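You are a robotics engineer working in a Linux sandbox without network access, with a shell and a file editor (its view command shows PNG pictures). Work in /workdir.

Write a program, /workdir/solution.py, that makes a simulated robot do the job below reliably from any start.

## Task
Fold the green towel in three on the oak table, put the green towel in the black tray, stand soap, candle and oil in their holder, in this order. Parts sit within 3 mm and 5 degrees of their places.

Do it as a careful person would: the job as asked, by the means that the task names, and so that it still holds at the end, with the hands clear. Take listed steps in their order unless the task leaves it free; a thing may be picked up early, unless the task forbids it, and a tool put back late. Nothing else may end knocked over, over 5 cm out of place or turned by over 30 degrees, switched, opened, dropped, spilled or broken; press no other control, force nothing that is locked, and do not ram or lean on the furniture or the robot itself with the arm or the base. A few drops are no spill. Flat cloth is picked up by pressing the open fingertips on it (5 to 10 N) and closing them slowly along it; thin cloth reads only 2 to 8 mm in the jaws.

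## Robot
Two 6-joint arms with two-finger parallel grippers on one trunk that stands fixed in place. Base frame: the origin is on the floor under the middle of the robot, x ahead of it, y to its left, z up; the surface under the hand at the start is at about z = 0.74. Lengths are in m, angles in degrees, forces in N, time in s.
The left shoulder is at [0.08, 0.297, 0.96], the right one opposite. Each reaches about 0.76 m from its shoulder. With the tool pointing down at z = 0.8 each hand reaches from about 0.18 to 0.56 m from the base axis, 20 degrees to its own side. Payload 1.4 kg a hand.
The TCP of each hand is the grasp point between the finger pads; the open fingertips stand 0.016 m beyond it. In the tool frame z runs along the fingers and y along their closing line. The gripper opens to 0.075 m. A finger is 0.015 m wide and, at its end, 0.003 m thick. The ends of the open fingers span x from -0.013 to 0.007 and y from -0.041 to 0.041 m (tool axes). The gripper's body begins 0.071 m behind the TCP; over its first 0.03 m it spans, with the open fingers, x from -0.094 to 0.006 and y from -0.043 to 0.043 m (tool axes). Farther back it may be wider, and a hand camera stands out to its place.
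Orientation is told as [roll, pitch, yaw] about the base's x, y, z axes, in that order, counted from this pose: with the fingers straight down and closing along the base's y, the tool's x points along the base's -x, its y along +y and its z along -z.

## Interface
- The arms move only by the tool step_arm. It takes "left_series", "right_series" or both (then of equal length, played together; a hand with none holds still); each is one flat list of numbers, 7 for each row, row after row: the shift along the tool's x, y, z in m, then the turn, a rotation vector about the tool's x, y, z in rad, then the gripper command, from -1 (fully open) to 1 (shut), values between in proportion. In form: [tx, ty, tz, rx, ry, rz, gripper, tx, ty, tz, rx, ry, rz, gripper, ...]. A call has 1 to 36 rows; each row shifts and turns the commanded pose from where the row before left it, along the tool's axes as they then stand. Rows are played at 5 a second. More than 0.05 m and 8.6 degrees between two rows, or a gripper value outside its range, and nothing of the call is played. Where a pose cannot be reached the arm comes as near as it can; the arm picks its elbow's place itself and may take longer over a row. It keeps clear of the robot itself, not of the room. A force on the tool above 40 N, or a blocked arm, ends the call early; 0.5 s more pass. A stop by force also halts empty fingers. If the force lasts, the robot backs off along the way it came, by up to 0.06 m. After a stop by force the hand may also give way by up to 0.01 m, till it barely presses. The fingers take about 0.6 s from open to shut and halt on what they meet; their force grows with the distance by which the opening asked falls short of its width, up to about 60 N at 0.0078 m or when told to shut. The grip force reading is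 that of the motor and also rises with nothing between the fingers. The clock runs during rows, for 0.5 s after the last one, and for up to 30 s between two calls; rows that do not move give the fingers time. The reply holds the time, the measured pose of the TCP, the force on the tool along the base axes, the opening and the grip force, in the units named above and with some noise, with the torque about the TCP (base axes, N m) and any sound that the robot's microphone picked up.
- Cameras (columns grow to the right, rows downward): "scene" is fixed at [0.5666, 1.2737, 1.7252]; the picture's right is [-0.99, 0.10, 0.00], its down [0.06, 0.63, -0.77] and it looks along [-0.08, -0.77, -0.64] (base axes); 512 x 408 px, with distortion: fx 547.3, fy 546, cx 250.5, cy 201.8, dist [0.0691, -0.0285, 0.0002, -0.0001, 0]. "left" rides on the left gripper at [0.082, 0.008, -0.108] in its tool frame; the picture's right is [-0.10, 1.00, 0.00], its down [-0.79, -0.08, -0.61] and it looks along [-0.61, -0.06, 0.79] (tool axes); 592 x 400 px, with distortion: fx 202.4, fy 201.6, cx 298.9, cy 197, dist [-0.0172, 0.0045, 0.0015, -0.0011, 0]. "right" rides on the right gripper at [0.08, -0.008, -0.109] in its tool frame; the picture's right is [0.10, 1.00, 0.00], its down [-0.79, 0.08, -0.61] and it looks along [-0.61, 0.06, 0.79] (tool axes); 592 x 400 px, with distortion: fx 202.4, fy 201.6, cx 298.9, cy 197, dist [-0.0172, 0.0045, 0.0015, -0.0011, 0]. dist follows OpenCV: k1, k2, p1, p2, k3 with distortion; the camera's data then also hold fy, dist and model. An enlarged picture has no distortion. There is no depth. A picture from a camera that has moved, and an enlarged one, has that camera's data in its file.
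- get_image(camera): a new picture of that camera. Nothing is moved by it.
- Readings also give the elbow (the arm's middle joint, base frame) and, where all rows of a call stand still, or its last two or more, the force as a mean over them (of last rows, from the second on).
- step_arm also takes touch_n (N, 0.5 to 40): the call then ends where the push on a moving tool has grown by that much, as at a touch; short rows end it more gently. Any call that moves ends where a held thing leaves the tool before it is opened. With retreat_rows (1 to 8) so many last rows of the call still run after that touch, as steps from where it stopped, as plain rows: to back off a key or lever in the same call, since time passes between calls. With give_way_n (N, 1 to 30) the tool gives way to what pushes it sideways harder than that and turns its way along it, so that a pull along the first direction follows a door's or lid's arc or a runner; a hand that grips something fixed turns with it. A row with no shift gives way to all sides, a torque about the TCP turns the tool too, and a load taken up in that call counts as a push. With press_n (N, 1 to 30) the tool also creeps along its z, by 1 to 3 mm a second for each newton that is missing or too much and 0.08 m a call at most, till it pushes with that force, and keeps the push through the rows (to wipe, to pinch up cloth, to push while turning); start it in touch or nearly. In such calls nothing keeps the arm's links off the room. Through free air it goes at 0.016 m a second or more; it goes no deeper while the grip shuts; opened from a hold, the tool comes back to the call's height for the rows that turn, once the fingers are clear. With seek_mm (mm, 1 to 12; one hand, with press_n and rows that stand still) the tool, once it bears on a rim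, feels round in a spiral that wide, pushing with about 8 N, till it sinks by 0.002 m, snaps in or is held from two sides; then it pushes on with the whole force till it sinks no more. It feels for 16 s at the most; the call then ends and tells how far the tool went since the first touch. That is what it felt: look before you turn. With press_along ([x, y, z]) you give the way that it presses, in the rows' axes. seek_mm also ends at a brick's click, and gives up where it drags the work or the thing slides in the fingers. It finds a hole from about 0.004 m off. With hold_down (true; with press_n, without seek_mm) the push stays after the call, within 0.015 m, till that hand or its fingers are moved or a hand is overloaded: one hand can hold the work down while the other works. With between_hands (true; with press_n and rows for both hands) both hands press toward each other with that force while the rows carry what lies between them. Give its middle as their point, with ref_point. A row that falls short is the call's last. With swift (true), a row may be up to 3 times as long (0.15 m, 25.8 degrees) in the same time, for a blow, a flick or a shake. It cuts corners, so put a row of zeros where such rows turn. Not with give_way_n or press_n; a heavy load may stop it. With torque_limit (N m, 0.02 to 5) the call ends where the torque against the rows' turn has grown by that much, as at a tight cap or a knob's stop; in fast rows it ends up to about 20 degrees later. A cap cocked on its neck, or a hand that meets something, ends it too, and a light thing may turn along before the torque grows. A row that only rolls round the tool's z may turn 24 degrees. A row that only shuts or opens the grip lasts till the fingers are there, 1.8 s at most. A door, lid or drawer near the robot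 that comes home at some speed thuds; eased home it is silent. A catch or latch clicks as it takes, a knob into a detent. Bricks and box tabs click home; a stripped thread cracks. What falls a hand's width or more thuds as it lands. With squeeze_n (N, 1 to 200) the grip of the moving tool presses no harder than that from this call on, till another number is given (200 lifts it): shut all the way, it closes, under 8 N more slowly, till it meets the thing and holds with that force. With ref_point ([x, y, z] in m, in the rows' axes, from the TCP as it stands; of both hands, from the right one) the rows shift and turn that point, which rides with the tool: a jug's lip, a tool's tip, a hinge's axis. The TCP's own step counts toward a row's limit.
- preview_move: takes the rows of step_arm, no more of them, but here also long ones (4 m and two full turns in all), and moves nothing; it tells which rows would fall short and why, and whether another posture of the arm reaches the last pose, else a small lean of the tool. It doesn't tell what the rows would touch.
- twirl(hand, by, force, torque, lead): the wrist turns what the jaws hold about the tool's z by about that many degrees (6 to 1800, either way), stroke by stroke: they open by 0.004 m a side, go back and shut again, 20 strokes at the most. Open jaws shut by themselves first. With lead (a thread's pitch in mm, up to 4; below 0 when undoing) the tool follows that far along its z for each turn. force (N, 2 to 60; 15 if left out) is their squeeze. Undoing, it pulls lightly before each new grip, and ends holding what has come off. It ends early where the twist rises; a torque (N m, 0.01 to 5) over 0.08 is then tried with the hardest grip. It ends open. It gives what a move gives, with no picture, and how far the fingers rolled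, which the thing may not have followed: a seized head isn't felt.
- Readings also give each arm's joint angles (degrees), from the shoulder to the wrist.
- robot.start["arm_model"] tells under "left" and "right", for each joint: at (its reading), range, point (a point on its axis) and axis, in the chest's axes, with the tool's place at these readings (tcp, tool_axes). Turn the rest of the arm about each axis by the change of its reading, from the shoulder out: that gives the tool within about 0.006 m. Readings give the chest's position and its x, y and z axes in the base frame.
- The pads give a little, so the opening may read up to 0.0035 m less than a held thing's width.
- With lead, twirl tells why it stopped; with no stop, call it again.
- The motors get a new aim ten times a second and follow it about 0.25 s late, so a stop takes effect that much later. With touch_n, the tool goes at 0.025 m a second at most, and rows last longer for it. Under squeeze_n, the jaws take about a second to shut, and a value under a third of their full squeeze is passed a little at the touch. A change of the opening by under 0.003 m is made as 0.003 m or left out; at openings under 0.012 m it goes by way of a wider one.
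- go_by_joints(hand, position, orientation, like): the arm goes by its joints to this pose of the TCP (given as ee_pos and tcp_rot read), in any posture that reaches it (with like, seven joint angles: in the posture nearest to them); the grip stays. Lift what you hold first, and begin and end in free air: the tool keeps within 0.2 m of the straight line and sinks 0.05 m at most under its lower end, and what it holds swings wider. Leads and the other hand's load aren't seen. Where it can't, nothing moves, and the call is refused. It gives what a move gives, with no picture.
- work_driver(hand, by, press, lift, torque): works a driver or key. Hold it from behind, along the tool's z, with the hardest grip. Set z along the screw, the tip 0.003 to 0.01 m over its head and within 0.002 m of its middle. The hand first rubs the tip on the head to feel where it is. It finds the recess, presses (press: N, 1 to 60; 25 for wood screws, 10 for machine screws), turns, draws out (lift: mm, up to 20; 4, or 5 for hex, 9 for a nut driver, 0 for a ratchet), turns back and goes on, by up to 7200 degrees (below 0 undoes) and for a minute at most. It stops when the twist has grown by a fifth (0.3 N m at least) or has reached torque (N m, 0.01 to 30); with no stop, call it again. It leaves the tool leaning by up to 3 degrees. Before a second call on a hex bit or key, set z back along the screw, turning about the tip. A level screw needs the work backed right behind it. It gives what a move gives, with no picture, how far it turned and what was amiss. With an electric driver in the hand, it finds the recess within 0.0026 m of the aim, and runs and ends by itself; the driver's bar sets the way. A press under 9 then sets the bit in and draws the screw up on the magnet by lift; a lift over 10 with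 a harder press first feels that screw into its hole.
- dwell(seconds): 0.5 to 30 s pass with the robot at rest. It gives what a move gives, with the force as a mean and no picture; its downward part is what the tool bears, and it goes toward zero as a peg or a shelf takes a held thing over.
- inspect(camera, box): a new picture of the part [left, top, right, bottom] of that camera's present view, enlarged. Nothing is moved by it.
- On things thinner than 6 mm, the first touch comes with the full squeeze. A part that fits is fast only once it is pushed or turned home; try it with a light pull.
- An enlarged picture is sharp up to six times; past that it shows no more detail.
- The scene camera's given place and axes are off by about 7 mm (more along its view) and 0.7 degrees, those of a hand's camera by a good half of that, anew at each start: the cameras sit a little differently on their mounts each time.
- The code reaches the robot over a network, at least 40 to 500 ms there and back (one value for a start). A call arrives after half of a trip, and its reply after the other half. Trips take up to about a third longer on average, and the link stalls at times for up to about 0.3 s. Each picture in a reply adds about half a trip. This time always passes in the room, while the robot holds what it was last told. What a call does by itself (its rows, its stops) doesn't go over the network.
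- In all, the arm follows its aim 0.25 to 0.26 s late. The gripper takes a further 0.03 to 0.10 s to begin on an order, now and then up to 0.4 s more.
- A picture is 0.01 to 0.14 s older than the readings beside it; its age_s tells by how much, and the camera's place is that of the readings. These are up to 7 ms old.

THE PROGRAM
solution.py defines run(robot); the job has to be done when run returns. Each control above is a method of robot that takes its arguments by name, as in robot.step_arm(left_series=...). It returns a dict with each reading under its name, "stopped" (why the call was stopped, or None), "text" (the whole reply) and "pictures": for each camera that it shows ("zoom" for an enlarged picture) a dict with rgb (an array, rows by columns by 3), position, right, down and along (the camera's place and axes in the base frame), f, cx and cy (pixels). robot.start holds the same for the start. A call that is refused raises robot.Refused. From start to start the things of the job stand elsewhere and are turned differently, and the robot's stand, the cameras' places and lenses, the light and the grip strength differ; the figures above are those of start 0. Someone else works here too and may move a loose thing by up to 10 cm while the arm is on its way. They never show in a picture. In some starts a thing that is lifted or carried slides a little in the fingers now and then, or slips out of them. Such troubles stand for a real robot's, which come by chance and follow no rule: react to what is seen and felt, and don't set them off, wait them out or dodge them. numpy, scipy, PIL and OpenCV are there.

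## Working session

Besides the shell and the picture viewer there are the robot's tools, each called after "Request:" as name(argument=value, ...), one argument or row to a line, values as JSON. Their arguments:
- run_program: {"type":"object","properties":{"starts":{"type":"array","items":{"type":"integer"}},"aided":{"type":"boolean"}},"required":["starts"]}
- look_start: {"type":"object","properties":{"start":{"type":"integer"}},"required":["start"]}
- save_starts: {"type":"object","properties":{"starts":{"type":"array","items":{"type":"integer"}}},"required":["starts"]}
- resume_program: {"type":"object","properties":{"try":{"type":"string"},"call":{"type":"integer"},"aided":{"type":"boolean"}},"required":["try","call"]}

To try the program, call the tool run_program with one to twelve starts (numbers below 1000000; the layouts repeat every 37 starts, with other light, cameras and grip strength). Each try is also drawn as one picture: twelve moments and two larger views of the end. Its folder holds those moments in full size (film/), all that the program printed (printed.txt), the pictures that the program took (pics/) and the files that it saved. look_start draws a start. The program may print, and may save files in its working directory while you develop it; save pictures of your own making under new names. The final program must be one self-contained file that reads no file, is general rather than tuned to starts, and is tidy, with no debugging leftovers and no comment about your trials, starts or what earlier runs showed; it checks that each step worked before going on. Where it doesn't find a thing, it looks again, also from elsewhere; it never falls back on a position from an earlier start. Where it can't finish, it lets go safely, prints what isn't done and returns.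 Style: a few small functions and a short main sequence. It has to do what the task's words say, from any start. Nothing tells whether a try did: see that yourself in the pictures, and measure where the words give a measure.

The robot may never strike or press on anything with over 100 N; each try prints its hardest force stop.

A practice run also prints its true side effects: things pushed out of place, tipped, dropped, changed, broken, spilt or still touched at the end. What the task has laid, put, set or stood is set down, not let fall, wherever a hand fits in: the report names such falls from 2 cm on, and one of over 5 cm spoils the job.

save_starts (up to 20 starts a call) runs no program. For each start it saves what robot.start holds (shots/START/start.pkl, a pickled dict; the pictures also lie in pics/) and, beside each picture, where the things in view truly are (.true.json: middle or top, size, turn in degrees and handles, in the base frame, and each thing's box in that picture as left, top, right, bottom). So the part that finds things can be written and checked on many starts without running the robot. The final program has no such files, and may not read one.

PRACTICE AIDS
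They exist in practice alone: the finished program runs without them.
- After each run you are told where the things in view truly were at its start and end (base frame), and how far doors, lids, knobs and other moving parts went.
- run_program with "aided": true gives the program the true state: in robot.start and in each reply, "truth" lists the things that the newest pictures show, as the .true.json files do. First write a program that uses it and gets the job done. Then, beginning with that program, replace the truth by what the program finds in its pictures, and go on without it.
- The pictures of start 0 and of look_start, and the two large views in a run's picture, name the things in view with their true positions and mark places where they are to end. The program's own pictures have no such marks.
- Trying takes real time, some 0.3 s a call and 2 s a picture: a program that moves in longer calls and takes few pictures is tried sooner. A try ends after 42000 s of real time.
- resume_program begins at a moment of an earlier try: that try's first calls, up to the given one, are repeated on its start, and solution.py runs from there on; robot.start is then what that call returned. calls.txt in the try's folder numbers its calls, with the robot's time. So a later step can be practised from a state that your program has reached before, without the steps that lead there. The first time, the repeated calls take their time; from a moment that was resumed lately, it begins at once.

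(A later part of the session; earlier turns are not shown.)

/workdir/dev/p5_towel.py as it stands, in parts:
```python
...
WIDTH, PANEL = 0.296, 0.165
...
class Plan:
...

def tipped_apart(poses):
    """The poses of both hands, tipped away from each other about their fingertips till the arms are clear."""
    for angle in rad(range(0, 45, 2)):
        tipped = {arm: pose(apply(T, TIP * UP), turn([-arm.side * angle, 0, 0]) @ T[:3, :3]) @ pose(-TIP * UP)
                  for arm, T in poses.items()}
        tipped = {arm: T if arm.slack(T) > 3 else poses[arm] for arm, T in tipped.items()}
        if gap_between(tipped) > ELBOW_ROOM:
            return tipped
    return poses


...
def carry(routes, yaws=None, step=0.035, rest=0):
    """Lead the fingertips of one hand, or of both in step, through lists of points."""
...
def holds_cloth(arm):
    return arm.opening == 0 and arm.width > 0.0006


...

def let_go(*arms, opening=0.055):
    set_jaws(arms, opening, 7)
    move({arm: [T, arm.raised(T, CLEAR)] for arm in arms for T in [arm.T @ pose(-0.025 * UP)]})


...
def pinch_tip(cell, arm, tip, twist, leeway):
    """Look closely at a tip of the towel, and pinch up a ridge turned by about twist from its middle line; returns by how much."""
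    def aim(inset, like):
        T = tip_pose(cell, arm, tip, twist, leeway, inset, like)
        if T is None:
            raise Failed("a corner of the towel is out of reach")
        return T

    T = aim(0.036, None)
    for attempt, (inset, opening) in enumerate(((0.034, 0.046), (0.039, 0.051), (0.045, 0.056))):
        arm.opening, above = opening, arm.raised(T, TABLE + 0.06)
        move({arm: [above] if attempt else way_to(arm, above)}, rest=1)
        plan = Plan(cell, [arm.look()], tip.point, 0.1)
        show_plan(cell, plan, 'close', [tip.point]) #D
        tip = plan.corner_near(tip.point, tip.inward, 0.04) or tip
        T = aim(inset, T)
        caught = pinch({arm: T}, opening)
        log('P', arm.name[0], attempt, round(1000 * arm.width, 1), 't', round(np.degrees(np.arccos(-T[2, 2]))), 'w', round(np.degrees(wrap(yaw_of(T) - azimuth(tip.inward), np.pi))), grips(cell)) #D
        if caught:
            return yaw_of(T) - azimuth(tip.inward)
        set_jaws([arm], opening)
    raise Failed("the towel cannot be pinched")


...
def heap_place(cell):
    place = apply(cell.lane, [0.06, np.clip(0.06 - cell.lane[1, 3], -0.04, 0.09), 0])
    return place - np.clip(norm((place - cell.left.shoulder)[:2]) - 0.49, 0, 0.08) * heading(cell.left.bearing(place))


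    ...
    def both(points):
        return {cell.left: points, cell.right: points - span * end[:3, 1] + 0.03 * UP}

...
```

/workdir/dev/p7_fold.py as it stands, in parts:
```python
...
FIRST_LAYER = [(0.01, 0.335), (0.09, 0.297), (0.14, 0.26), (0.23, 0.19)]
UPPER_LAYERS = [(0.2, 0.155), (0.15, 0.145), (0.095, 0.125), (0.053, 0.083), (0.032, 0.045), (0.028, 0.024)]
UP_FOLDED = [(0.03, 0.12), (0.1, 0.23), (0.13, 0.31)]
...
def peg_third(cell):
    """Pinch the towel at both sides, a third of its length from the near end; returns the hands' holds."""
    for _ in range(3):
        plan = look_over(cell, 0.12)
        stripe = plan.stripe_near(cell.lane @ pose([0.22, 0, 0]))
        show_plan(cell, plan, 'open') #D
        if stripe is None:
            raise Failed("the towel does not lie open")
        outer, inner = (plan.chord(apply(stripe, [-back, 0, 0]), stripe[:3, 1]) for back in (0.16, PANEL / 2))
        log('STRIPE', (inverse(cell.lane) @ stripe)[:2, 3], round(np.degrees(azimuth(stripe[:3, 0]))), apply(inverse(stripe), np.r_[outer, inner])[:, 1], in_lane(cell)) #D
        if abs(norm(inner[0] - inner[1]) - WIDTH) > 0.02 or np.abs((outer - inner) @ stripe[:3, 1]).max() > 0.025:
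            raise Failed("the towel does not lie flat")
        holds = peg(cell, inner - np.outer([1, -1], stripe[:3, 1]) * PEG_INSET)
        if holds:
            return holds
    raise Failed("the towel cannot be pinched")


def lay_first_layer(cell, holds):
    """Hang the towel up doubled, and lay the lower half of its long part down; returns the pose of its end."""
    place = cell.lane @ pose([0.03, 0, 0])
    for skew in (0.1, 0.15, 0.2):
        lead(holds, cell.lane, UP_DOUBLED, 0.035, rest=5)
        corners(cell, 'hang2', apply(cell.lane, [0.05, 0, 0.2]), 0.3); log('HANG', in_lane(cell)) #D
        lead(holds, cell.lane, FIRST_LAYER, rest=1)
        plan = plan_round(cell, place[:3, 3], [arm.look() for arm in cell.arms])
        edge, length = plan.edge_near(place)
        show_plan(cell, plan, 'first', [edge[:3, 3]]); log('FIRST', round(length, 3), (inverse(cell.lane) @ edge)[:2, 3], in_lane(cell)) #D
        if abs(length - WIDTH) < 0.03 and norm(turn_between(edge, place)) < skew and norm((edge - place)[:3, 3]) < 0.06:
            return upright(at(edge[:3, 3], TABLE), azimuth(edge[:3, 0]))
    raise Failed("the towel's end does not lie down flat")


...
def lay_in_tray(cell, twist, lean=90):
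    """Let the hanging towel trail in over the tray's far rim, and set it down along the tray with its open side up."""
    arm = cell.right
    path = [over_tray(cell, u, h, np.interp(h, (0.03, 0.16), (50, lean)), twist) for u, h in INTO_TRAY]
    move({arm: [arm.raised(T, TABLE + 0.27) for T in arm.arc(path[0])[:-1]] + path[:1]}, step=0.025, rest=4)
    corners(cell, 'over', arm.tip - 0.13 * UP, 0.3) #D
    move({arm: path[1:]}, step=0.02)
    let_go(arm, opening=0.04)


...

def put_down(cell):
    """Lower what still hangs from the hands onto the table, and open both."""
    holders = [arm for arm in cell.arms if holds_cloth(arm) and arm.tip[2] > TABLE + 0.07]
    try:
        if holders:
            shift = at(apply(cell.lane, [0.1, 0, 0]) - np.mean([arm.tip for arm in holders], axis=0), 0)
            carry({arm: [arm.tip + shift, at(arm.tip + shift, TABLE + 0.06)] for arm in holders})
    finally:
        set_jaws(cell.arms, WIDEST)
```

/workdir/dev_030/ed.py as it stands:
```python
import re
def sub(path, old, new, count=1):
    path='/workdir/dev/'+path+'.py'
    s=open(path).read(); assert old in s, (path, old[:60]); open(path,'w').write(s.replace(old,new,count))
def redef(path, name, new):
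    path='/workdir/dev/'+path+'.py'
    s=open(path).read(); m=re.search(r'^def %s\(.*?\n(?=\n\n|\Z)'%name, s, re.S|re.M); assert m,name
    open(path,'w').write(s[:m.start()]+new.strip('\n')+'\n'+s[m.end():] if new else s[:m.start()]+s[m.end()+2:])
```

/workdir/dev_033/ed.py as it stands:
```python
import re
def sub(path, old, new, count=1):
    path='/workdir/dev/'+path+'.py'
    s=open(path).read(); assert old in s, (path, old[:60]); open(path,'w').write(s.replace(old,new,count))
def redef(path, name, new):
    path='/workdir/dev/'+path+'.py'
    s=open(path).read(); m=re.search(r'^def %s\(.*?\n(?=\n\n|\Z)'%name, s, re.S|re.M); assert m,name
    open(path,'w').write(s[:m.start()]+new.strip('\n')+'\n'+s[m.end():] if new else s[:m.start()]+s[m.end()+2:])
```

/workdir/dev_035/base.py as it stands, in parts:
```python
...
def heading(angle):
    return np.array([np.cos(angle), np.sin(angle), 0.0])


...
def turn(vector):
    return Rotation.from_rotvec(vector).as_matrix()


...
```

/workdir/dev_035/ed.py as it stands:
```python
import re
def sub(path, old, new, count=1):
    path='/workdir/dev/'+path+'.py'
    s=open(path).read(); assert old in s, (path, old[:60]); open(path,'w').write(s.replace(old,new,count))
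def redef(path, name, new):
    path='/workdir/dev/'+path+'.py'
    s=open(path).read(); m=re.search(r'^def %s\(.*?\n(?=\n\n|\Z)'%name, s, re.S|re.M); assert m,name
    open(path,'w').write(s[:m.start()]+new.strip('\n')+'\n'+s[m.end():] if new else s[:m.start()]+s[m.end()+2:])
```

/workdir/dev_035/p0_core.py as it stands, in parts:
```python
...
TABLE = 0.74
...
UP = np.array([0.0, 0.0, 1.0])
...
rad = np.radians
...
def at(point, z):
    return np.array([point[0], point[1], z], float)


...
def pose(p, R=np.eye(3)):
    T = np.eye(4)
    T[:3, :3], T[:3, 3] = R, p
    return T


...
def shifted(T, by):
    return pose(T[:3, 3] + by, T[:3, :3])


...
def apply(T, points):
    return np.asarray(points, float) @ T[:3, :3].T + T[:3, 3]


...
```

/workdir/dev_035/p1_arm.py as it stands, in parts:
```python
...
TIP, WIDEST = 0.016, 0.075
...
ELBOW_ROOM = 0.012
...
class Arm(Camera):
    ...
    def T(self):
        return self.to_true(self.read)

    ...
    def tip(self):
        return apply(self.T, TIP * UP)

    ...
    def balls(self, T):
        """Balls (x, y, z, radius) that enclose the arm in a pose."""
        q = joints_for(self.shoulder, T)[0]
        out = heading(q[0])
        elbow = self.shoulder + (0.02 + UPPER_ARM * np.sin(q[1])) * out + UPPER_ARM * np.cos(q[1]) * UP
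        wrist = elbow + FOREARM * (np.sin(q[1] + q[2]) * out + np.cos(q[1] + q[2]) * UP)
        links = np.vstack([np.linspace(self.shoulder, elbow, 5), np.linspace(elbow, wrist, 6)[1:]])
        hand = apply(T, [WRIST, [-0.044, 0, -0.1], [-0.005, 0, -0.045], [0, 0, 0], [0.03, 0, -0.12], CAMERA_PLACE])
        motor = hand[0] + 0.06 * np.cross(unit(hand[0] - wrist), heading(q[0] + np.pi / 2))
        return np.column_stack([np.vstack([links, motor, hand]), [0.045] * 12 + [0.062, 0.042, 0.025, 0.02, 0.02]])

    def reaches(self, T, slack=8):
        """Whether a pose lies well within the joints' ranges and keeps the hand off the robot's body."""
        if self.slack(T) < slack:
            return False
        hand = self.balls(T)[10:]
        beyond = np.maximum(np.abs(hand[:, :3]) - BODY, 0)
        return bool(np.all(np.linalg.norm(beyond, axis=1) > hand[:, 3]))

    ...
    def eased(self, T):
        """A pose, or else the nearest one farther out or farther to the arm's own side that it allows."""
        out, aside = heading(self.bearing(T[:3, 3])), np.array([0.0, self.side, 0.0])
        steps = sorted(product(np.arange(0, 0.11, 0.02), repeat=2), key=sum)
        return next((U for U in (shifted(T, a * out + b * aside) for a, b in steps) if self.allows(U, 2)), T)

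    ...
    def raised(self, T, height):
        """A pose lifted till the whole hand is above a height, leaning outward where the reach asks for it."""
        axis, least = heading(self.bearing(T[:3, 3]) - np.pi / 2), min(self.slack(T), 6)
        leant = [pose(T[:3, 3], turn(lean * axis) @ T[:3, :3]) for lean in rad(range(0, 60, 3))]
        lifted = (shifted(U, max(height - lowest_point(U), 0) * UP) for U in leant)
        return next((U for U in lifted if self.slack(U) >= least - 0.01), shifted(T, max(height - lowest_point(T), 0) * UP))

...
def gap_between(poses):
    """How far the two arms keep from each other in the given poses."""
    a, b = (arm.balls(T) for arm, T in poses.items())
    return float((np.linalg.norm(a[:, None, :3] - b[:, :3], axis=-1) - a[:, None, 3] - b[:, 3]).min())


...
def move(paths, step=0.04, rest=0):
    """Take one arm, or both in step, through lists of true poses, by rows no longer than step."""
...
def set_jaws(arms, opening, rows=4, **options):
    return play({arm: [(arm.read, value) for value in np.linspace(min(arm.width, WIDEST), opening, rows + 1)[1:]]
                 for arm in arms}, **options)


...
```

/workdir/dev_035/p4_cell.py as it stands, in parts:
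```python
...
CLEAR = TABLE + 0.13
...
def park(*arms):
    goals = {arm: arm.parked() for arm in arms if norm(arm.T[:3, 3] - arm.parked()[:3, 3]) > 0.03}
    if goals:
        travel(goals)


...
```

```bash
cd /workdir/dev; python - <<'E'
from ed import *
sub('p1_arm','[0.062, 0.042, 0.025, 0.02, 0.02]','[0.062, 0.042, 0.025, 0.025, 0.034]')
redef('p5_towel','tipped_apart','''def tipped_apart(poses):
    """The poses of both hands, tipped away from each other about their fingertips till the arms are clear."""
    def tipped(arm, T, rotation):
        U = pose(apply(T, TIP * UP), turn(arm.side * rotation) @ T[:3, :3]) @ pose(-TIP * UP)
        return U if arm.reaches(U, 3) else T

    choices = ({arm: tipped(arm, T, angle * heading(axis)) for arm, T in poses.items()}
               for angle, axis in product(rad(range(0, 45, 3)), rad((180, 135, 90))))
    return next((pair for pair in choices if gap_between(pair) > ELBOW_ROOM), poses)
''')
sub('p5_towel','arm.raised(T, TABLE + 0.06)','arm.raised(T, TABLE + 0.095)')
redef('p5_towel','let_go','''def let_go(*arms, opening=0.055):
    set_jaws(arms, opening, 7)
    move({arm: [T, arm.eased(arm.raised(T, CLEAR))] for arm in arms for T in [shifted(arm.T, 0.02 * UP)]})
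''')
sub('p7_fold','(0.16, PANEL / 2)','(0.17, 0.099)')
sub('p7_fold','(0.053, 0.083), (0.032, 0.045), (0.028, 0.024)','(0.05, 0.083), (0.027, 0.045), (0.022, 0.024)')
sub('p7_fold','place = cell.lane @ pose([0.03, 0, 0])','place = cell.lane @ pose([0.045, 0, 0])')
sub('p7_fold','np.interp(h, (0.03, 0.16), (50, lean))','lean')
redef('p7_fold','put_down','''def put_down(cell):
    """Lay what still hangs from the hands down in the lane, and open both."""
    holders = [arm for arm in cell.arms if holds_cloth(arm)]
    try:
        if len(holders) == 2:
            let_go(cell.left)
        if holders and holders[-1].tip[2] > TABLE + 0.07:
            arm, place = holders[-1], heap_place(cell)
            set_jaws([arm.other], WIDEST)
            park(arm.other)
            carry({arm: [at(arm.tip, TABLE + 0.35), *(place + [[0, 0, 0.45], [0, 0, 0.2], [0.05, 0.12 * arm.side, 0.04]])]})
    finally:
        set_jaws(cell.arms, WIDEST)
''')
E
cat p8_items.py
```

```text
# ---------------------------------------------------------------- handling the items

GRIP_HEIGHT = {"soap": 0.042, "candle": 0.04, "oil": 0.044}
LIFT, SQUEEZE = 0.07, 20
Hold = namedtuple("Hold", "cost T width")
Transfer = namedtuple("Transfer", "cost arm pick place")


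def strain(arm, T, opening, obstacles):
    """How awkward a pose is for picking or placing; infinite if it is out of reach or too near to something."""
    if abs(T[2, 1]) > 0.1 or T[2, 2] > -0.4 or not (arm.reaches(T, 7) and arm.reaches(shifted(T, LIFT * UP), 5)):
        return np.inf
    gap = min(clearance(T, opening, obstacles), lowest_point(T) - TABLE + 0.003)
    if gap < 0.004:
        return np.inf
    q, slack = joints_for(arm.shoulder, T)
    return 3 * (1 + T[2, 2]) + max(0, 1 - gap / 0.015) + max(0, 1 - slack / 25) + 0.05 * abs(q[5])


def blocks_view(T, point, obstacles):
    """Whether something stands between a hand's camera and a point."""
    sight = np.linspace(point, apply(T, CAMERA_PLACE), 12)[3:]
    return distance.cdist(sight, obstacles).min() < 0.012


def best_holds(cell, arm, item, T, spare):
    """For each kind of grip, the least awkward hold on an item in some pose, with the jaws so much wider than it."""
    holds, obstacles = {}, cell.obstacles(item)
    obstacles = obstacles[np.argsort(np.linalg.norm(obstacles - T[:3, 3], axis=1))[:700]]
    for yaw, tilt in product(range(0, 360, 90 if item.name == "soap" else 15), range(-60, 61, 5)):
        grip = pose(GRIP_HEIGHT[item.name] * UP, tool(rad(yaw), rad(tilt))) @ pose(-0.008 * UP * (abs(tilt) > 40))
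        width = item.size[1 if yaw % 180 == 0 else 0]
        cost = strain(arm, T @ grip, min(width + spare, WIDEST), obstacles) + 10 * width - min(tilt, 0) / 30
        if cost < holds.get((tilt, width), [np.inf])[0]:
            cost += 0.4 * blocks_view(T @ grip, T[:3, 3], obstacles)
            holds[tilt, width] = min(holds.get((tilt, width), (np.inf,)), Hold(cost, T @ grip, width), key=lambda hold: hold[0])
    return holds


def best_transfer(cell, item, start, goal):
    """The best way to take an item from one pose to another with one grip; None if there is none."""
    choices = []
    for arm in cell.arms:
        if max(norm(T[:3, 3] - arm.shoulder) for T in (start, goal)) < 0.8:
            picks, places = best_holds(cell, arm, item, start, 0.025), best_holds(cell, arm, item, goal, 0.012)
            choices += [Transfer(picks[kind].cost + 1.5 * places[kind].cost, arm, picks[kind], places[kind])
                        for kind in picks if kind in places]
    return min(choices, key=lambda transfer: transfer.cost, default=None)


def seat_of(cell, item):
    return cell.holder.T @ pose([*SEATS[item.name], PLATE])


def free_places(cell, item, keep_lane_free):
    """Places on the table with room for an item, the handiest first."""
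    places = plan_grid(pose([0.4, 0.2, TABLE]), 0.6, 0.04).reshape(-1, 3)
    room = np.minimum(distance.cdist(places[:, :2], np.vstack([cell.obstacles(item), cell.heap])[:, :2]).min(1),
                      -outside(cell.table.T, TABLE_SIZE, places))
    good = (room > 0.05) & (outside(cell.tray.T, TRAY_SIZE, places) > 0) & ~(keep_lane_free & in_the_way(cell, cell.lane, places))
    reach = np.min([np.linalg.norm((places - arm.shoulder)[:, :2], axis=1) for arm in cell.arms], axis=0)
    cost = np.linalg.norm(places - item.middle, axis=1) + 2 * np.abs(reach - 0.4) - 5 * np.minimum(room, 0.085)
    return [places[i] for i in np.argsort(cost) if good[i] and 0.25 < reach[i] < 0.6][:25]


def way_aside(cell, item, keep_lane_free):
    """A transfer to a free place on the table from which the item can go on to its seat."""
    for place in free_places(cell, item, keep_lane_free):
        for yaw in rad(range(0, 180 if item.name == "soap" else 1, 45)):
            T = upright(place, cell.left.bearing(place) + yaw)
            transfer = best_transfer(cell, item, item.T, T)
            if transfer and best_transfer(cell, item, T, seat_of(cell, item)):
                return transfer
    raise Failed(f"the {item.name} is out of reach")


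def close_view(cell, arm, thing, border=0.03):
    """An enlarged view of a thing from a hand, without the parts that other items hide."""
    view = arm.zoom(arm.look(), surroundings(thing, border))
    for item in (cell.things[name] for name in ITEMS):
        if item is not thing and (thing is cell.holder or norm(item.middle - view.T[:3, 3]) < norm(thing.middle - view.T[:3, 3])):
            view.hidden |= view.cover(item.points, 0.003 * view.scale(item.middle))
    return view


def pick(cell, item, transfer):
    """Look at an item from just above its hold, and take it; returns its pose in the hand."""
    arm, hold, before = transfer.arm, transfer.pick, item.T
    grip, arm.opening = inverse(before) @ hold.T, WIDEST
    park(arm.other)
    travel({arm: shifted(hold.T, LIFT * UP)}, rest=2)
    view = close_view(cell, arm, item)
    share = sharpen(item, view); show_fit(view, [item], 'pick'); log('pick', round(share, 2), (1000 * (item.T - before)[:2, 3]).round(1)); dump(cell, 'pick', view, item) #D
    if share < 0.55 or norm((item.T - before)[:3, 3]) > 0.012:
        raise Failed(f"the {item.name} is not where it was")
    if item.name != "soap" and item.T[2, 2] > 0.5:
        item.T = pose(item.T[:3, 3], before[:3, :3])
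    arm.opening = min(hold.width + 0.025, WIDEST)
    move({arm: [shifted(item.T @ grip, rise * UP) for rise in (0.035, 0.005)]}, step=0.02)
    settle(arm, item.T @ grip, 0.0015)
    play({arm: [(arm.read, 0)] * 3}, squeeze_n=SQUEEZE)
    if abs(arm.width - hold.width) > 0.006:
        raise Failed(f"the {item.name} is not between the fingers")
    held = inverse(arm.T) @ item.T
    return shifted(held, [0, -apply(held, GRIP_HEIGHT[item.name] * UP)[1], 0])


def bring(cell, arm, item, held, T):
    """Carry a held item to a pose, low over the table and rising over what is in the way."""
    obstacles = np.vstack([cell.obstacles(item), cell.heap])

    def lifted(U):
        for rise in np.arange(0, 0.2, 0.01):
            V = shifted(U, rise * UP)
            load = apply(V @ held, item.own_skin)
            if (min(load[:, 2].min(), lowest_point(V)) > TABLE + 0.018 and clearance(V, arm.width, obstacles) > 0.012
                    and distance.cdist(load, obstacles).min() > 0.018):
                break
        return V

    goal = T @ inverse(held)
    ends = lifted(shifted(arm.T, 0.02 * UP)), lifted(goal)
    stations = [lifted(arm.eased(U)) for U in arm.arc(ends[1], ends[0], 24)]
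    heights = ndimage.maximum_filter1d([U[2, 3] for U in [ends[0]] + stations], 3)
    stations = [arm.raised(shifted(U, (z - U[2, 3]) * UP), TABLE) for U, z in zip([ends[0]] + stations, heights)]
    move({arm: stations + [goal]}, step=0.025, rest=2)


def look_at_load(cell, arm, item, held):
    """See whether an item has slid in the fingers; returns its pose in the hand."""
    item.T = before = arm.T @ held
    view = close_view(cell, arm, item, 0.02)
    share = refine(item, view, (0.012, 0.006, 0.003), (0, 0, 0.01, 0, 0, 0)); show_fit(view, [item], 'held') #D
    sunk = before[2, 3] - item.T[2, 3]; item.T = before; log('load', round(share, 2), 'sunk', round(1000 * sunk, 1), 'true', true_error(cell, item)); dump(cell, 'held', view, item) #D
    item.T = shifted(before, -sunk * UP) if share > 0.5 and sunk > 0.003 else before
    return inverse(arm.T) @ item.T


def look_at_holder(cell, arm):
    before = cell.holder.T
    view = close_view(cell, arm, cell.holder, 0.02)
    share = refine(cell.holder, view, (0.012, 0.006, 0.003), (0.003, 0.003, 0, 0, 0, 0.03)); show_fit(view, [cell.holder], 'seat') #D
    log('holder', round(share, 2), (1000 * (cell.holder.T - before)[:2, 3]).round(1), 'true', true_error(cell, cell.holder)); dump(cell, 'seat', view, cell.holder) #D
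    for item, place in cell.seated.items():
        item.T = cell.holder.T @ place
    if share < 0.4:
        raise Failed("the holder is not where it was")


def feel_in(arm, T):
    """Lower a held item into a pose; where it lands on the rim, lift it and try a little to the side."""
    drift = np.zeros(3)
    for offset in np.vstack([np.zeros((2, 3)), ring(0.002, 0, count=6), ring(0.004, 0, count=10)]):
        settle(arm, shifted(T, offset - drift + 0.019 * UP), 0.0007)
        above = arm.T[:3, 3]
        press([arm], 4, [0] * 15)
        log('tap', (1000 * (above - T[:3, 3])).round(1), (1000 * (arm.T - T)[:3, 3]).round(1)) #D
        if arm.T[2, 3] - T[2, 3] < 0.0065:
            return
        drift = at(arm.T[:3, 3] - above, 0)
        move({arm: [shifted(arm.T, 0.016 * UP)]}, step=0.01)
    raise Failed("the item does not go into its seat")


def release(arm):
    set_jaws([arm], min(arm.width + 0.012, WIDEST), 3, squeeze_n=200)
    move({arm: [shifted(arm.T, 0.02 * UP), arm.raised(shifted(arm.T, LIFT * UP), TABLE)]}, step=0.02)


def set_on_table(cell, arm, item, held, T):
    bring(cell, arm, item, held, shifted(T, 0.02 * UP))
    held = look_at_load(cell, arm, item, held)
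    move({arm: [shifted(T, 0.006 * UP) @ inverse(held)]}, step=0.01, rest=1)
    press([arm], 3, [0] * 10)
    item.T = pose(at(apply(arm.T, held[:3, 3]), T[2, 3]), T[:3, :3])
    release(arm)


def set_aside(cell, item, keep_lane_free):
    transfer = way_aside(cell, item, keep_lane_free)
    goal = transfer.place.T @ inverse(transfer.pick.T) @ item.T
    log('ASIDE', item.name, transfer.arm.name, item.T[:2, 3], goal[:2, 3], 'tilt', round(np.degrees(np.arccos(-transfer.place.T[2, 2])))) #D
    set_on_table(cell, transfer.arm, item, pick(cell, item, transfer), goal)


def is_seated(cell, arm, item):
    """Whether a hand's camera sees an item standing in its seat."""
    seat = item.T = cell.holder.T @ cell.seated[item]
    view = close_view(cell, arm, item)
    share = refine(item, view, (0.012, 0.006, 0.003), (0.01, 0.01, 0, 0, 0, 0.05)); show_fit(view, [item], 'placed') #D
    off, item.T = norm((item.T - seat)[:3, 3]), seat
    log('SEATED', round(share, 2), round(1000 * off, 1), true_in_holder(cell, item)); dump(cell, 'placed', view, item) #D
    return share > 0.5 and off < 0.005


def stand_in_holder(cell, item):
    transfer = best_transfer(cell, item, item.T, seat_of(cell, item))
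    if transfer is None:
        set_aside(cell, item, False)
        transfer = best_transfer(cell, item, item.T, seat_of(cell, item))
    if transfer is None:
        raise Failed(f"the {item.name} cannot be brought to its seat")
    arm, origin = transfer.arm, item.T
    log('PLAN', item.name, arm.name, 'tilt', round(np.degrees(np.arccos(-transfer.place.T[2, 2]))), transfer.place.width, round(transfer.cost, 2)) #D
    place = inverse(cell.holder.T) @ transfer.place.T @ inverse(transfer.pick.T) @ item.T
    held = pick(cell, item, transfer)
    try:
        bring(cell, arm, item, held, shifted(cell.holder.T @ place, 0.035 * UP))
        held = look_at_load(cell, arm, item, held)
        look_at_holder(cell, arm)
        feel_in(arm, cell.holder.T @ place @ inverse(held))
    except Failed:
        if abs(arm.width - transfer.pick.width) < 0.006 and arm.opening == 0:
            set_on_table(cell, arm, item, held, origin)
        raise
    release(arm)
    cell.seated[item] = place
    if not is_seated(cell, arm, item):
        del cell.seated[item]
        raise Failed(f"the {item.name} does not stand in its seat")


def examine(cell, item):
    """See from close by whether an item stands or has fallen over, and how."""
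    arm = min(cell.arms, key=lambda arm: norm(item.middle - arm.shoulder))
    look_down(arm, item.middle, 0.2)
    view, fits = close_view(cell, arm, item, 0.06), []
    for item.T in resting_poses(item):
        fits.append((sharpen(item, view) + 0.1 * item.T[2, 2], item.T))
    item.T = max(fits, key=lambda entry: entry[0])[1]; show_fit(view, [item], 'examine'); log('examine', item.name, sorted(round(f[0], 2) for f in fits)[-4:], item.T[2, 2].round(1), true_error(cell, item)) #D


def find_loose_items(cell, closely):
    """Find the items that are not seated yet; after trouble, also the holder, and the items from close by."""
    loose = [cell.things[name] for name in ITEMS if cell.things[name] not in cell.seated]
    survey(cell, ["holder"] * (closely and not cell.seated) + [item.name for item in loose])
    for item in loose if closely else ():
        examine(cell, item)
```

```bash
cd /workdir; cat dev/p2_things.py; grep -hE '^(PLAN|SEATED|FAILED)' runs/020_*/log.txt | cut -c1-120
```

```text
# ---------------------------------------------------------------- rigid things

HOLDER_SIZE, PLATE = (0.128, 0.109), 0.015
ITEMS = ("soap", "candle", "oil")
SEATS = {"soap": (0.0, 0.0354), "candle": (-0.0282, -0.0208), "oil": (0.033, -0.0206)}
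RIMS = [along_loop(rectangle((0.0655, 0.0235), PLATE + 0.011, SEATS["soap"]), 0.005)[0],
        ring(0.0257, PLATE + 0.011, SEATS["candle"]), ring(0.019, PLATE + 0.014, SEATS["oil"])]


class Thing:
    """A rigid thing: the corners of its convex shape, and the pose of the middle of its foot."""

    def __init__(self, name, shape, size):
        self.name, self.shape, self.size = name, np.vstack(shape), size
        self.T = None

    @property
    def middle(self):
        return apply(self.T, self.size[2] / 2 * UP)

    @property
    def points(self):
        return apply(self.T, self.shape)

    @cached_property
    def own_skin(self):
        loop = self.shape[cv2.convexHull(self.shape[:, :2].astype(np.float32), returnPoints=False)[:, 0]] * [1, 1, 0]
        points = along_loop(loop, 0.008)[0]
        walls = [points + z * UP for z in np.arange(self.size[2], 0, -0.015)]
        return np.vstack(walls if self.name == "tray" else walls + [points / 2 + self.size[2] * UP])

    @property
    def skin(self):
        """Points all over its surface."""
        return apply(self.T, self.own_skin)

    def outline(self, view, T=None):
        """The corners of the shape that form its outline in a view."""
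        pixels = view.pixels(apply(self.T if T is None else T, self.shape)).astype(np.float32)
        return self.shape[cv2.convexHull(pixels, returnPoints=False)[:, 0]]

    def blot(self, view, T=None):
        """Centre and area of its outline in a view."""
        return hull_middle(view.pixels(apply(self.T if T is None else T, self.shape)))


def rounded(size, radius, z):
    corners = ring(radius, z, count=20) @ turn(np.pi / 20 * UP).T
    return corners + np.sign(corners) * [size[0] / 2 - radius, size[1] / 2 - radius, 0]


def box(size, edge):
    inner = np.array(size[:2]) - 2 * edge
    return [rectangle(inner, 0), rectangle(inner, size[2])] + [
        rectangle(inner + grown, z) for z in (edge, size[2] - edge) for grown in ((2 * edge, 0), (0, 2 * edge))]


def new_things():
    return {thing.name: thing for thing in (
        Thing("table", [rectangle(TABLE_SIZE)], TABLE_SIZE + (0.0,)),
        Thing("tray", [rounded(TRAY_SIZE, 0.012, z) for z in (0.002, 0.018)], TRAY_SIZE + (0.022,)),
        Thing("holder", [rectangle(HOLDER_SIZE, PLATE)], HOLDER_SIZE + (0.03,)),
        Thing("soap", box((0.0595, 0.0178, 0.06), 0.002), (0.06, 0.018, 0.06)),
        Thing("candle", [ring(0.0227, 0.001), ring(0.0227, 0.053), ring(0.021, 0.055)], (0.046, 0.046, 0.055)),
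        Thing("oil", [ring(0.0165, 0), ring(0.0165, 0.058), ring(0.011, 0.084)], (0.033, 0.033, 0.084)))}


def edge_matches(thing, view, reach):
    """Points on the part of a thing's outline that shows, and the picture's edge near each: pixel, normal, strength."""
    points, ways = along_loop(thing.outline(view), max(thing.size) / 25)
    pixels = view.pixels(apply(thing.T, points))
    ahead = view.pixels(apply(thing.T, points + 1e-3 * ways)) - pixels
    normals = np.column_stack([ahead[:, 1], -ahead[:, 0]]) / (np.linalg.norm(ahead, axis=1, keepdims=True) + 1e-9)
    span = np.clip(reach * view.scale(thing.middle), 2, 60)
    offsets = np.arange(-span - 1, span + 1.01, 0.5)
    lines = pixels[:, None] + offsets[:, None] * normals[:, None]
    values = np.where(view.shows(lines, 1), sample(view.contrast(thing.name), lines), np.nan)
    drop = np.nan_to_num(values[:, :-4] - values[:, 4:])
    best = np.argmax(drop * (1 - 0.5 * (offsets[2:-2] / span) ** 2), axis=1)
    peak = np.maximum(drop, 0) ** 2 * (np.abs(np.arange(drop.shape[1]) - best[:, None]) <= 3)
    found = pixels + normals * ((peak @ offsets[2:-2]) / (peak.sum(1) + 1e-12))[:, None]
    strength, shown = np.clip(drop[np.arange(len(best)), best] / 0.06, 0, 1), np.isfinite(values).all(1)
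    return points[shown], found[shown], normals[shown], strength[shown]


def refine(thing, view, reaches, leeway=(0.05, 0.05, 0, 0, 0, 0.5), frame=None):
    """Fit a thing's pose to a view's edges, within a leeway in some frame; returns how much of its outline matches."""
    frame = pose(thing.middle) if frame is None else frame
    scale, start, x = view.scale(thing.middle), inverse(frame) @ thing.T, np.zeros(6)
    for reach in reaches:
        points, found, normals, strength = edge_matches(thing, view, reach)

        def gaps(x):
            pixels = view.pixels(apply(frame @ motion(x * leeway) @ start, points))
            return ((pixels - found) * normals).sum(1) / max(reach * scale / 4, 0.5)

        x = optimize.least_squares(lambda x: np.r_[gaps(x) * strength, x], x, loss="cauchy", max_nfev=12).x
        thing.T = frame @ motion(x * leeway) @ start
    return float(((np.abs(gaps(x)) < 2) * strength).sum() / max(len(points), 15))


def best_rectangle(view, thing, filling, yaws, step, allowed=None):
    """Score and pose of the rectangle with the clearest edges, among those that a mask fills well."""
    image, best = view.contrast(thing.name), (-np.inf, None)
    a, b = (round(side / 2 / step) for side in thing.size[:2])
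    for yaw in yaws:
        grid = plan_grid(upright([0.5, -0.1, TABLE + thing.shape[:, 2].max()], yaw), 0.8 + a * step, step)
        pixels = view.pixels(grid)
        values = np.where(view.shows(pixels), sample(image, pixels), np.nan)
        score = cv2.blur(sample(filling, pixels), (2 * a + 1, 2 * b + 1))
        for axis, half, length in ((1, a, (1, 2 * b + 1)), (0, b, (2 * a + 1, 1))):
            rise = np.nan_to_num(np.roll(values, -1, axis) - np.roll(values, 1, axis))
            rise = cv2.blur(np.clip(rise / 0.12, -1, 1), length)
            score += (np.roll(rise, half, axis) - np.roll(rise, -half, axis)) / 4
        if allowed is not None:
            score[~allowed(grid)] = -np.inf
        cell = np.unravel_index(np.argmax(score), score.shape)
        best = max(best, (score[cell], upright(at(grid[cell], TABLE), yaw)), key=lambda entry: entry[0])
    return best


def brass_share(view, T):
    """How well the parts of the holder that differ from its stone agree with its rims in this pose."""
    walls = np.zeros(view.size[::-1], np.uint8)
    for rim, share in product(RIMS, np.linspace(0, 1, 8)):
        loop = view.pixels(apply(T, rim - share * (rim[0, 2] - PLATE) * UP))
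        cv2.polylines(walls, [loop.round().astype(np.int32)], True, 1, max(1, round(0.002 * view.scale(T[:3, 3]))))
    plate = view.cover(apply(T, rectangle(np.array(HOLDER_SIZE) - 0.01, PLATE))) & ~view.hidden
    if not walls[plate].any():
        return 0.0
    colour = view.hsv[1][plate]
    return float(np.nan_to_num(np.corrcoef(walls[plate], np.abs(colour - np.median(colour)))[0, 1]))


def overlap(a, b):
    return (a & b).sum() / max((a | b).sum(), 1)


def spot_item(item, view, table):
    """Set an item's pose from the best patch of its colour on the table; returns whether there is one."""
    mask = view.mask(item.name) & ~view.hidden
    for pixels in blobs(mask, 4):
        middle = view.on_plane(pixels.mean(0), TABLE + item.size[2] / 2)
        area = len(pixels) / view.scale(middle) ** 2
        if outside(table.T, TABLE_SIZE, middle) < 0 and (0.00003 if item.name == "oil" else 0.0005) < area < 0.008:
            item.T = max((upright(at(middle, TABLE), yaw) for yaw in rad(range(0, 180 if item.name == "soap" else 1, 10))),
                         key=lambda T: overlap(view.cover(apply(T, item.shape)), mask))
            return True
    return False


def resting_poses(item):
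    """The poses in which an item may stand or lie about where it is."""
    middle, (_, thickness, height) = item.middle, item.size
    standing = [upright(at(middle, TABLE), yaw) for yaw in rad(range(0, 180 if item.name == "soap" else 1, 30))]
    on_side = pose([0, height / 2, thickness / 2], turn([np.pi / 2, 0, 0]))
    return standing + [upright(at(middle, TABLE), yaw) @ on_side for yaw in rad(range(0, 360, 30))]


def spot_flat(thing, view, table):
    """Set the pose of the tray or the holder from its rectangle on the table; returns whether it shows."""
    colour, step = {"tray": ("black", 0.01), "holder": ("stone", 0.005)}[thing.name]
    score, T = best_rectangle(view, thing, view.mask(colour) * 0.6, rad(np.arange(-90, 90, 6)), step,
                              lambda grid: outside(table.T, TABLE_SIZE, grid) < -0.04)
    if score > 0.55:
        thing.T = T
    return score > 0.55


def sharpen(thing, view):
    """Fit a thing that is roughly known to a close view; returns the share of its outline that matches."""
    if thing.name == "tray":
        return refine(thing, view, (0.04, 0.02, 0.012))
    if thing.name in ITEMS:
        return refine(thing, view, (0.03, 0.015, 0.007, 0.003))
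    start, tries = thing.T, []
    for quarter in range(4):
        thing.T = start @ upright(0, quarter * np.pi / 2)
        tries.append((refine(thing, view, (0.015, 0.007, 0.004)), thing.T))
    share, thing.T = max(tries, key=lambda entry: 0.3 * entry[0] + brass_share(view, entry[1]))
    return share
FAILED the right hand did not get where it was sent ['do_towel', 'put_down', 'carry', 'move']
FAILED no opposite corners of the towel were caught ['do_towel', 'fold_towel', 'take_short_edge', 'take_diagonal']
FAILED persist it failed too often ['persist']
PLAN soap left tilt 25 0.018 2.15
SEATED 0.93 0.8 ('soap', array([1., 0.]), np.float64(0.016), np.float64(-1.0))
PLAN candle left tilt 30 0.046 2.91
SEATED 0.82 0.6 ('candle', array([0.5, 0.4]), np.float64(0.0155), np.float64(18.0))
PLAN oil left tilt 15 0.033 1.35
SEATED 0.66 0.9 ('oil', array([-0.9, -0.3]), np.float64(0.016), np.float64(88.0))
FAILED a move was stopped: stopped in row 24 (right hand): the held thing left the tool; the commanded pose is now the m
FAILED no towel hangs from the hand ['do_towel', 'fold_towel', 'take_short_edge', 'take_diagonal', 'take_lowest', 'lowes
FAILED persist it failed too often ['persist']
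PLAN soap left tilt 0 0.06 1.99
SEATED 0.98 1.7 ('soap', array([-1.2,  0.7]), np.float64(0.016), np.float64(0.0))
PLAN candle left tilt 10 0.046 1.79
SEATED 0.56 0.7 ('candle', array([-0.5,  0.9]), np.float64(0.0155), np.float64(73.0))
PLAN oil left tilt 0 0.033 1.07
SEATED 0.87 0.5 ('oil', array([-0.8,  1. ]), np.float64(0.016), np.float64(-43.0))
FAILED no edge of the towel lies open ['do_towel', 'fold_towel', 'change_ends']
FAILED no edge of the towel lies open ['do_towel', 'fold_towel', 'change_ends']
FAILED persist it failed too often ['persist']
PLAN soap left tilt 0 0.018 0.96
SEATED 1.0 2.9 ('soap', array([ 1. , -0.5]), np.float64(0.016), np.float64(0.0))
PLAN candle left tilt 10 0.046 1.81
SEATED 0.65 0.6 ('candle', array([ 0. , -0.3]), np.float64(0.0155), np.float64(75.0))
PLAN oil left tilt 0 0.033 1.05
SEATED 0.89 1.8 ('oil', array([ 0.3, -0.5]), np.float64(0.016), np.float64(86.0))
FAILED a corner of the towel is not where it was ['do_towel', 'fold_towel', 'take_short_edge', 'lift_heap', 'pinch_tip']
FAILED the right hand did not get where it was sent ['do_towel', 'fold_towel', 'take_short_edge', 'lift_heap', 'pinch_ti
FAILED persist it failed too often ['persist']
PLAN soap left tilt 0 0.018 0.87
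SEATED 1.0 1.8 ('soap', array([1. , 0.8]), np.float64(0.016), np.float64(0.0))
PLAN candle left tilt 5 0.046 1.78
SEATED 0.5 1.3 ('candle', array([0.7, 0.9]), np.float64(0.0155), np.float64(-4.0))
FAILED the candle does not stand in its seat ['step', 'stand_in_holder']
PLAN candle left tilt 20 0.046 3.34
FAILED the candle is not where it was ['step', 'stand_in_holder', 'pick']
PLAN candle left tilt 45 0.046 5.24
FAILED the candle is not where it was ['step', 'stand_in_holder', 'pick']
FAILED persist it failed too often ['persist']
PLAN oil left tilt 0 0.033 1.12
FAILED the left hand did not get where it was sent ['step', 'stand_in_holder', 'set_on_table', 'bring', 'move']
FAILED the candle is not to be seen ['step', 'find_loose_items', 'survey', 'find']
PLAN oil left tilt 0 0.033 1.12
FAILED the oil is not where it was ['step', 'stand_in_holder', 'pick']
FAILED persist it failed too often ['persist']
FAILED no second corner of the towel lies open ['do_towel', 'fold_towel', 'take_short_edge']
FAILED the left hand did not get where it was sent ['do_towel', 'put_down', 'carry', 'move']
FAILED persist it failed too often ['persist']
PLAN soap right tilt 20 0.018 1.59
SEATED 1.0 1.4 ('soap', array([ 0.2, -0.3]), np.float64(0.016), np.float64(0.0))
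PLAN candle right tilt 5 0.046 1.72
SEATED 0.62 1.6 ('candle', array([0.2, 0.3]), np.float64(0.0155), np.float64(-56.0))
PLAN oil right tilt 20 0.033 2.03
SEATED 0.72 0.5 ('oil', array([0.1, 0.3]), np.float64(0.016), np.float64(61.0))
FAILED no edge of the towel lies open ['do_towel', 'fold_towel', 'change_ends']
FAILED no edge of the towel lies open ['do_towel', 'fold_towel', 'change_ends']
FAILED persist it failed too often ['persist']
PLAN soap left tilt 0 0.018 0.89
SEATED 1.0 2.4 ('soap', array([ 0.7, -0.1]), np.float64(0.016), np.float64(0.0))
PLAN candle left tilt 0 0.046 1.76
FAILED the candle is not where it was ['step', 'stand_in_holder', 'pick']
PLAN candle left tilt 0 0.046 1.76
FAILED a move was stopped: stopped in row 6 (left hand): the held thing left the tool; the commanded pose is now the mea
PLAN candle left tilt 0 0.046 1.77
SEATED 0.73 1.2 ('candle', array([ 0.4, -0.3]), np.float64(0.0155), np.float64(0.0))
PLAN oil left tilt 5 0.033 1.79
SEATED 0.81 2.0 ('oil', array([ 0.5, -0.6]), np.float64(0.016), np.float64(4.0))
FAILED no edge of the towel lies open ['do_towel', 'fold_towel', 'change_ends']
FAILED no edge of the towel lies open ['do_towel', 'fold_towel', 'change_ends']
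FAILED persist it failed too often ['persist']
PLAN soap left tilt 0 0.018 0.92
SEATED 1.0 1.4 ('soap', array([ 0.2, -0. ]), np.float64(0.016), np.float64(0.0))
PLAN candle left tilt 0 0.046 1.75
SEATED 0.74 0.6 ('candle', array([-0.1, -0.7]), np.float64(0.0155), np.float64(-18.0))
PLAN oil left tilt 0 0.033 1.05
SEATED 0.9 0.8 ('oil', array([-1.1, -0.9]), np.float64(0.016), np.float64(-62.0))
FAILED no towel hangs from the hand ['do_towel', 'fold_towel', 'take_short_edge', 'take_diagonal', 'take_lowest', 'lowes
FAILED a corner of the towel is not where it was ['do_towel', 'fold_towel', 'take_short_edge', 'lift_heap', 'pinch_tip']
FAILED persist it failed too often ['persist']
PLAN soap left tilt 30 0.018 2.2
SEATED 0.96 4.9 ('soap', array([4.2, 0.5]), np.float64(0.021), np.float64(0.0))
PLAN candle left tilt 45 0.046 4.48
FAILED the candle is not where it was ['step', 'stand_in_holder', 'pick']
PLAN candle left tilt 45 0.046 4.45
SEATED 0.73 2.2 ('candle', array([0.9, 0.5]), np.float64(0.0155), np.float64(87.0))
PLAN oil left tilt 25 0.033 2.68
SEATED 0.64 4.0 ('oil', array([0.8, 0.3]), np.float64(0.016), np.float64(58.0))
```

```bash
cd /workdir; for d in runs/020_*; do echo == $d; grep -hE '^(PLAN|tap|holder|load|pick)' $d/log.txt | sed 's/  */ /g; s/PLAN/\n/' | tr '\n' '|' | sed 's/||/\n/g' | cut -c1-330; echo; done
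```

```text
== runs/020_start0
pick 0.82 [-0.1 -0.1]|load 0.69 sunk 0.1 true [ 0.5 -2.5 -0.9 -0. ]
 soap left tilt 25 0.018 2.15|pick 1.0 [ 1.3 -0.9]|load 1.0 sunk -0.2 true [ 1.2 -2.7 -2.7 -0.3]|holder 0.95 [ 0.8 -0.8] true [ 0.6 -2.9 0. -0.7]|tap [-0.1 -0.3 18.6] [-0.5 -0. -2.2]
 candle left tilt 30 0.046 2.91|pick 0.98 [ 0.4 -0.6]|load 0.99 sunk 0.1 true [ 0.9 -0.4 -1.6 0. ]|holder 1.0 [0. 2.8] true [ 0.6 -0.2 0. -0.4]|tap [-0.1 1.3 19.6] [-0.5 -0.3 -2.3]
 oil left tilt 15 0.033 1.35|pick 0.79 [-0.3 0.2]|load 0.75 sunk 0.4 true [ 0.1 -1. -1. 0. ]|holder 1.0 [ 0.6 -1.1] true [ 1.2 -1.2 0. -0.5]|tap [ 0.5 -0.3 19.2] [-1. -0.9 -0.6]|

== runs/020_start12
| soap left tilt 0 0.06 1.99|pick 1.0 [0.6 0.3]|load 1.0 sunk 0.1 true [0.6 0.7 1.1 0.6]|holder 1.0 [ 0.6 -0.2] true [1.2 0.6 0. 0.6]|tap [ 0.9 0.5 19.8] [0.6 0.9 1.5]
 candle left tilt 10 0.046 1.79|pick 1.0 [-0.1 -0.5]|load 0.96 sunk -1.0 true [ 0.8 0.6 1.2 -0. ]|holder 1.0 [-0.2 1.3] true [1. 1.9 0. 0.5]|tap [-0.3 0.1 19.3] [ 0.1 -0.6 1. ]
 oil left tilt 0 0.033 1.07|pick 0.8 [-0.1 1.2]|load 0.75 sunk 0.4 true [ 0.2 -1. 0.6 0. ]|holder 1.0 [ 0.8 -1.9] true [ 1.8 -0. 0. 0.5]|tap [-0.1 0.3 19.2] [-0.4 -0.7 0.9]|

== runs/020_start13
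pick 0.78 [ 1.6 -0.3]|load 0.41 sunk 4.2 true [1.7 0.5 0.2 0. ]|pick 1.0 [ 1.9 -0.4]|load 1.0 sunk -0.5 true [ 1.2 -2.3 1.1 -0. ]
 soap left tilt 0 0.018 0.96|pick 1.0 [0.6 1.5]|load 1.0 sunk -1.6 true [ 2.9 -0.1 1.2 -0.8]|holder 0.97 [1. 1.] true [ 3.8 1.1 0. -1. ]|tap [ 0.4 0.2 18.9] [ 0. -0.1 1.1]
 candle left tilt 10 0.046 1.81|pick 1.0 [0.7 0.9]|load 0.95 sunk -1.2 true [ 2.6 -0.1 0.2 -0. ]|holder 0.99 [ 0.2 -0.3] true [ 4. 0.8 0. -0.8]|tap [-0.5 -0.1 18.1] [-0.6 0.2 0.2]
 oil left tilt 0 0.033 1.05|pick 0.71 [1.3 0.5]|load 0.6 sunk -1.2 true [ 1.2 -1. 0.8 -0. ]|holder 1.0 [-1.2 0.9] true [ 2.8 1.7 0. -0.9]|tap [-0.4 -0. 18.8] [-1. -0.3 1.2]|

== runs/020_start19
| soap left tilt 0 0.018 0.87|pick 1.0 [0.2 0.3]|load 0.98 sunk 4.0 true [-0.1 0.5 5.2 -0.3]|holder 1.0 [0.6 1. ] true [ 0.9 1.4 0. -0.2]|tap [-1.3 -0.2 18.1] [-1.3 0.1 2.7]
 candle left tilt 5 0.046 1.78|pick 1.0 [-0.3 0.4]|load 0.98 sunk -3.1 true [ 0.2 -0.8 -0.7 0. ]|holder 1.0 [ 0.1 -0.1] true [ 1. 1.3 0. -0.3]|tap [-0.8 0.3 19.1] [-0. -0.6 -0.3]
 candle left tilt 20 0.046 3.34|pick 0.36 [0.8 5. ]
 candle left tilt 45 0.046 5.24|pick 0.39 [ 9.1 13.9]
 oil left tilt 0 0.033 1.12|pick 0.82 [-0.4 -1.8]
 oil left tilt 0 0.033 1.12|pick 0.37 [-17.5 2.3]|

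== runs/020_start23
pick 1.0 [1.9 0.8]|load 1.0 sunk -1.2 true [0.3 1.2 0.1 0. ]
 soap right tilt 20 0.018 1.59|pick 1.0 [0.1 0.9]|load 1.0 sunk -0.5 true [-0.7 2.3 -0.3 0.5]|holder 0.97 [0.5 0.7] true [-0.2 2.1 0. 0.3]|tap [-0.2 0.3 18.7] [-0.7 -0.1 -0.2]
 candle right tilt 5 0.046 1.72|pick 1.0 [0.7 1.3]|load 0.97 sunk -2.3 true [-0.9 1.4 -0. 0. ]|holder 0.98 [0.3 0.9] true [0.1 3. 0. 0.4]|tap [-1.4 -1.3 17.5] [-0.7 -1.3 0. ]
 oil right tilt 20 0.033 2.03|pick 0.76 [-0.3 -0.9]|load 0.93 sunk -4.7 true [-2. 2.2 -0.2 -0. ]|holder 1.0 [-1.2 -0. ] true [-1.1 3. 0. 0.4]|tap [ 0.1 1. 18.7] [-0.7 -0.9 0.3]|

== runs/020_start24
| soap left tilt 0 0.018 0.89|pick 1.0 [-0.4 0.1]|load 1.0 sunk 3.1 true [ 0.3 -0.5 4.1 0.2]|holder 0.97 [ 0.8 -1.4] true [ 0.6 -0.8 0. -0.5]|tap [-0.2 0.6 19. ] [-0.6 0.1 2.4]
 candle left tilt 0 0.046 1.76|pick 0.07 [-2.8 1.2]
 candle left tilt 0 0.046 1.76|pick 1.0 [-0. -1.6]
 candle left tilt 0 0.046 1.77|pick 1.0 [-0.5 -1.2]|load 0.98 sunk -2.2 true [ 0.6 -0.9 -1. 0. ]|holder 0.98 [0.3 0.8] true [ 0.9 0. 0. -0.5]|tap [-0. 0.3 19.3] [-0.6 0.6 -0.6]
 oil left tilt 5 0.033 1.79|pick 0.81 [-0. -0.3]|load 0.8 sunk 2.6 true [ 1.2 -0.1 0.4 0. ]|holder 1.0 [ 0.4 -0.1] true [ 1.2 -0.1 0. -0.5]|tap [-0.4 0.1 18.8] [0.3 0.1 0.6]|

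== runs/020_start28
| soap left tilt 0 0.018 0.92|pick 1.0 [0.8 0.4]|load 1.0 sunk -0.1 true [ 0.7 -1.9 0.6 0.3]|holder 0.99 [ 0.4 -1.2] true [ 0.9 -1.2 0. 0.1]|tap [ 0.1 -0.2 18.6] [ 0.2 -0.1 0.6]
 candle left tilt 0 0.046 1.75|pick 1.0 [ 0.2 -0.4]|load 0.95 sunk 0.3 true [ 1.2 -2.8 0.5 -0. ]|holder 0.98 [-0.1 -1.7] true [ 0.9 -2.9 0. -0.1]|tap [-0.1 -0. 18.9] [0.6 0.1 1.3]
 oil left tilt 0 0.033 1.05|pick 0.79 [ 0.3 -0.3]|load 0.87 sunk 1.0 true [ 0.4 -2.6 0.5 -0. ]|holder 1.0 [0.1 0.4] true [ 1. -2.5 0. -0. ]|tap [-0.2 -0.1 18.4] [0.7 0.6 0.5]|

== runs/020_start4
pick 1.0 [ 0. -0.3]|load 1.0 sunk -0.5 true [-1.7 -1.2 0.2 -0. ]
 soap left tilt 30 0.018 2.2|pick 1.0 [2.1 0. ]|load 1.0 sunk 0.4 true [-1.6 -2.4 -4.9 -0.6]|holder 0.6 [-7.5 2.5] true [-8.4 1.5 0. -2. ]|tap [ 0. -0.3 19.3] [ 2.8 -1.2 2.6]
 candle left tilt 45 0.046 4.48|pick 0.07 [ 17.9 -15.3]
 candle left tilt 45 0.046 4.45|pick 1.0 [-1. -1.8]|load 1.0 sunk 0.6 true [-2. -0.2 -3.6 -0. ]|holder 0.93 [1.3 3.5] true [-7.1 5. 0. -1.8]|tap [ 1.5 -0.1 20.7] [ 3.1 -3.1 5.4]
 oil left tilt 25 0.033 2.68|pick 0.68 [ 1. -3.]|load 0.86 sunk -0.3 true [ 1.4 -2. -4.9 0. ]|holder 0.71 [ 3.2 -5. ] true [-3.9 0. 0. 0.4]|tap [ 0.1 -0.1 18.5] [ 3.3 -2.5 -5.6]|
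```

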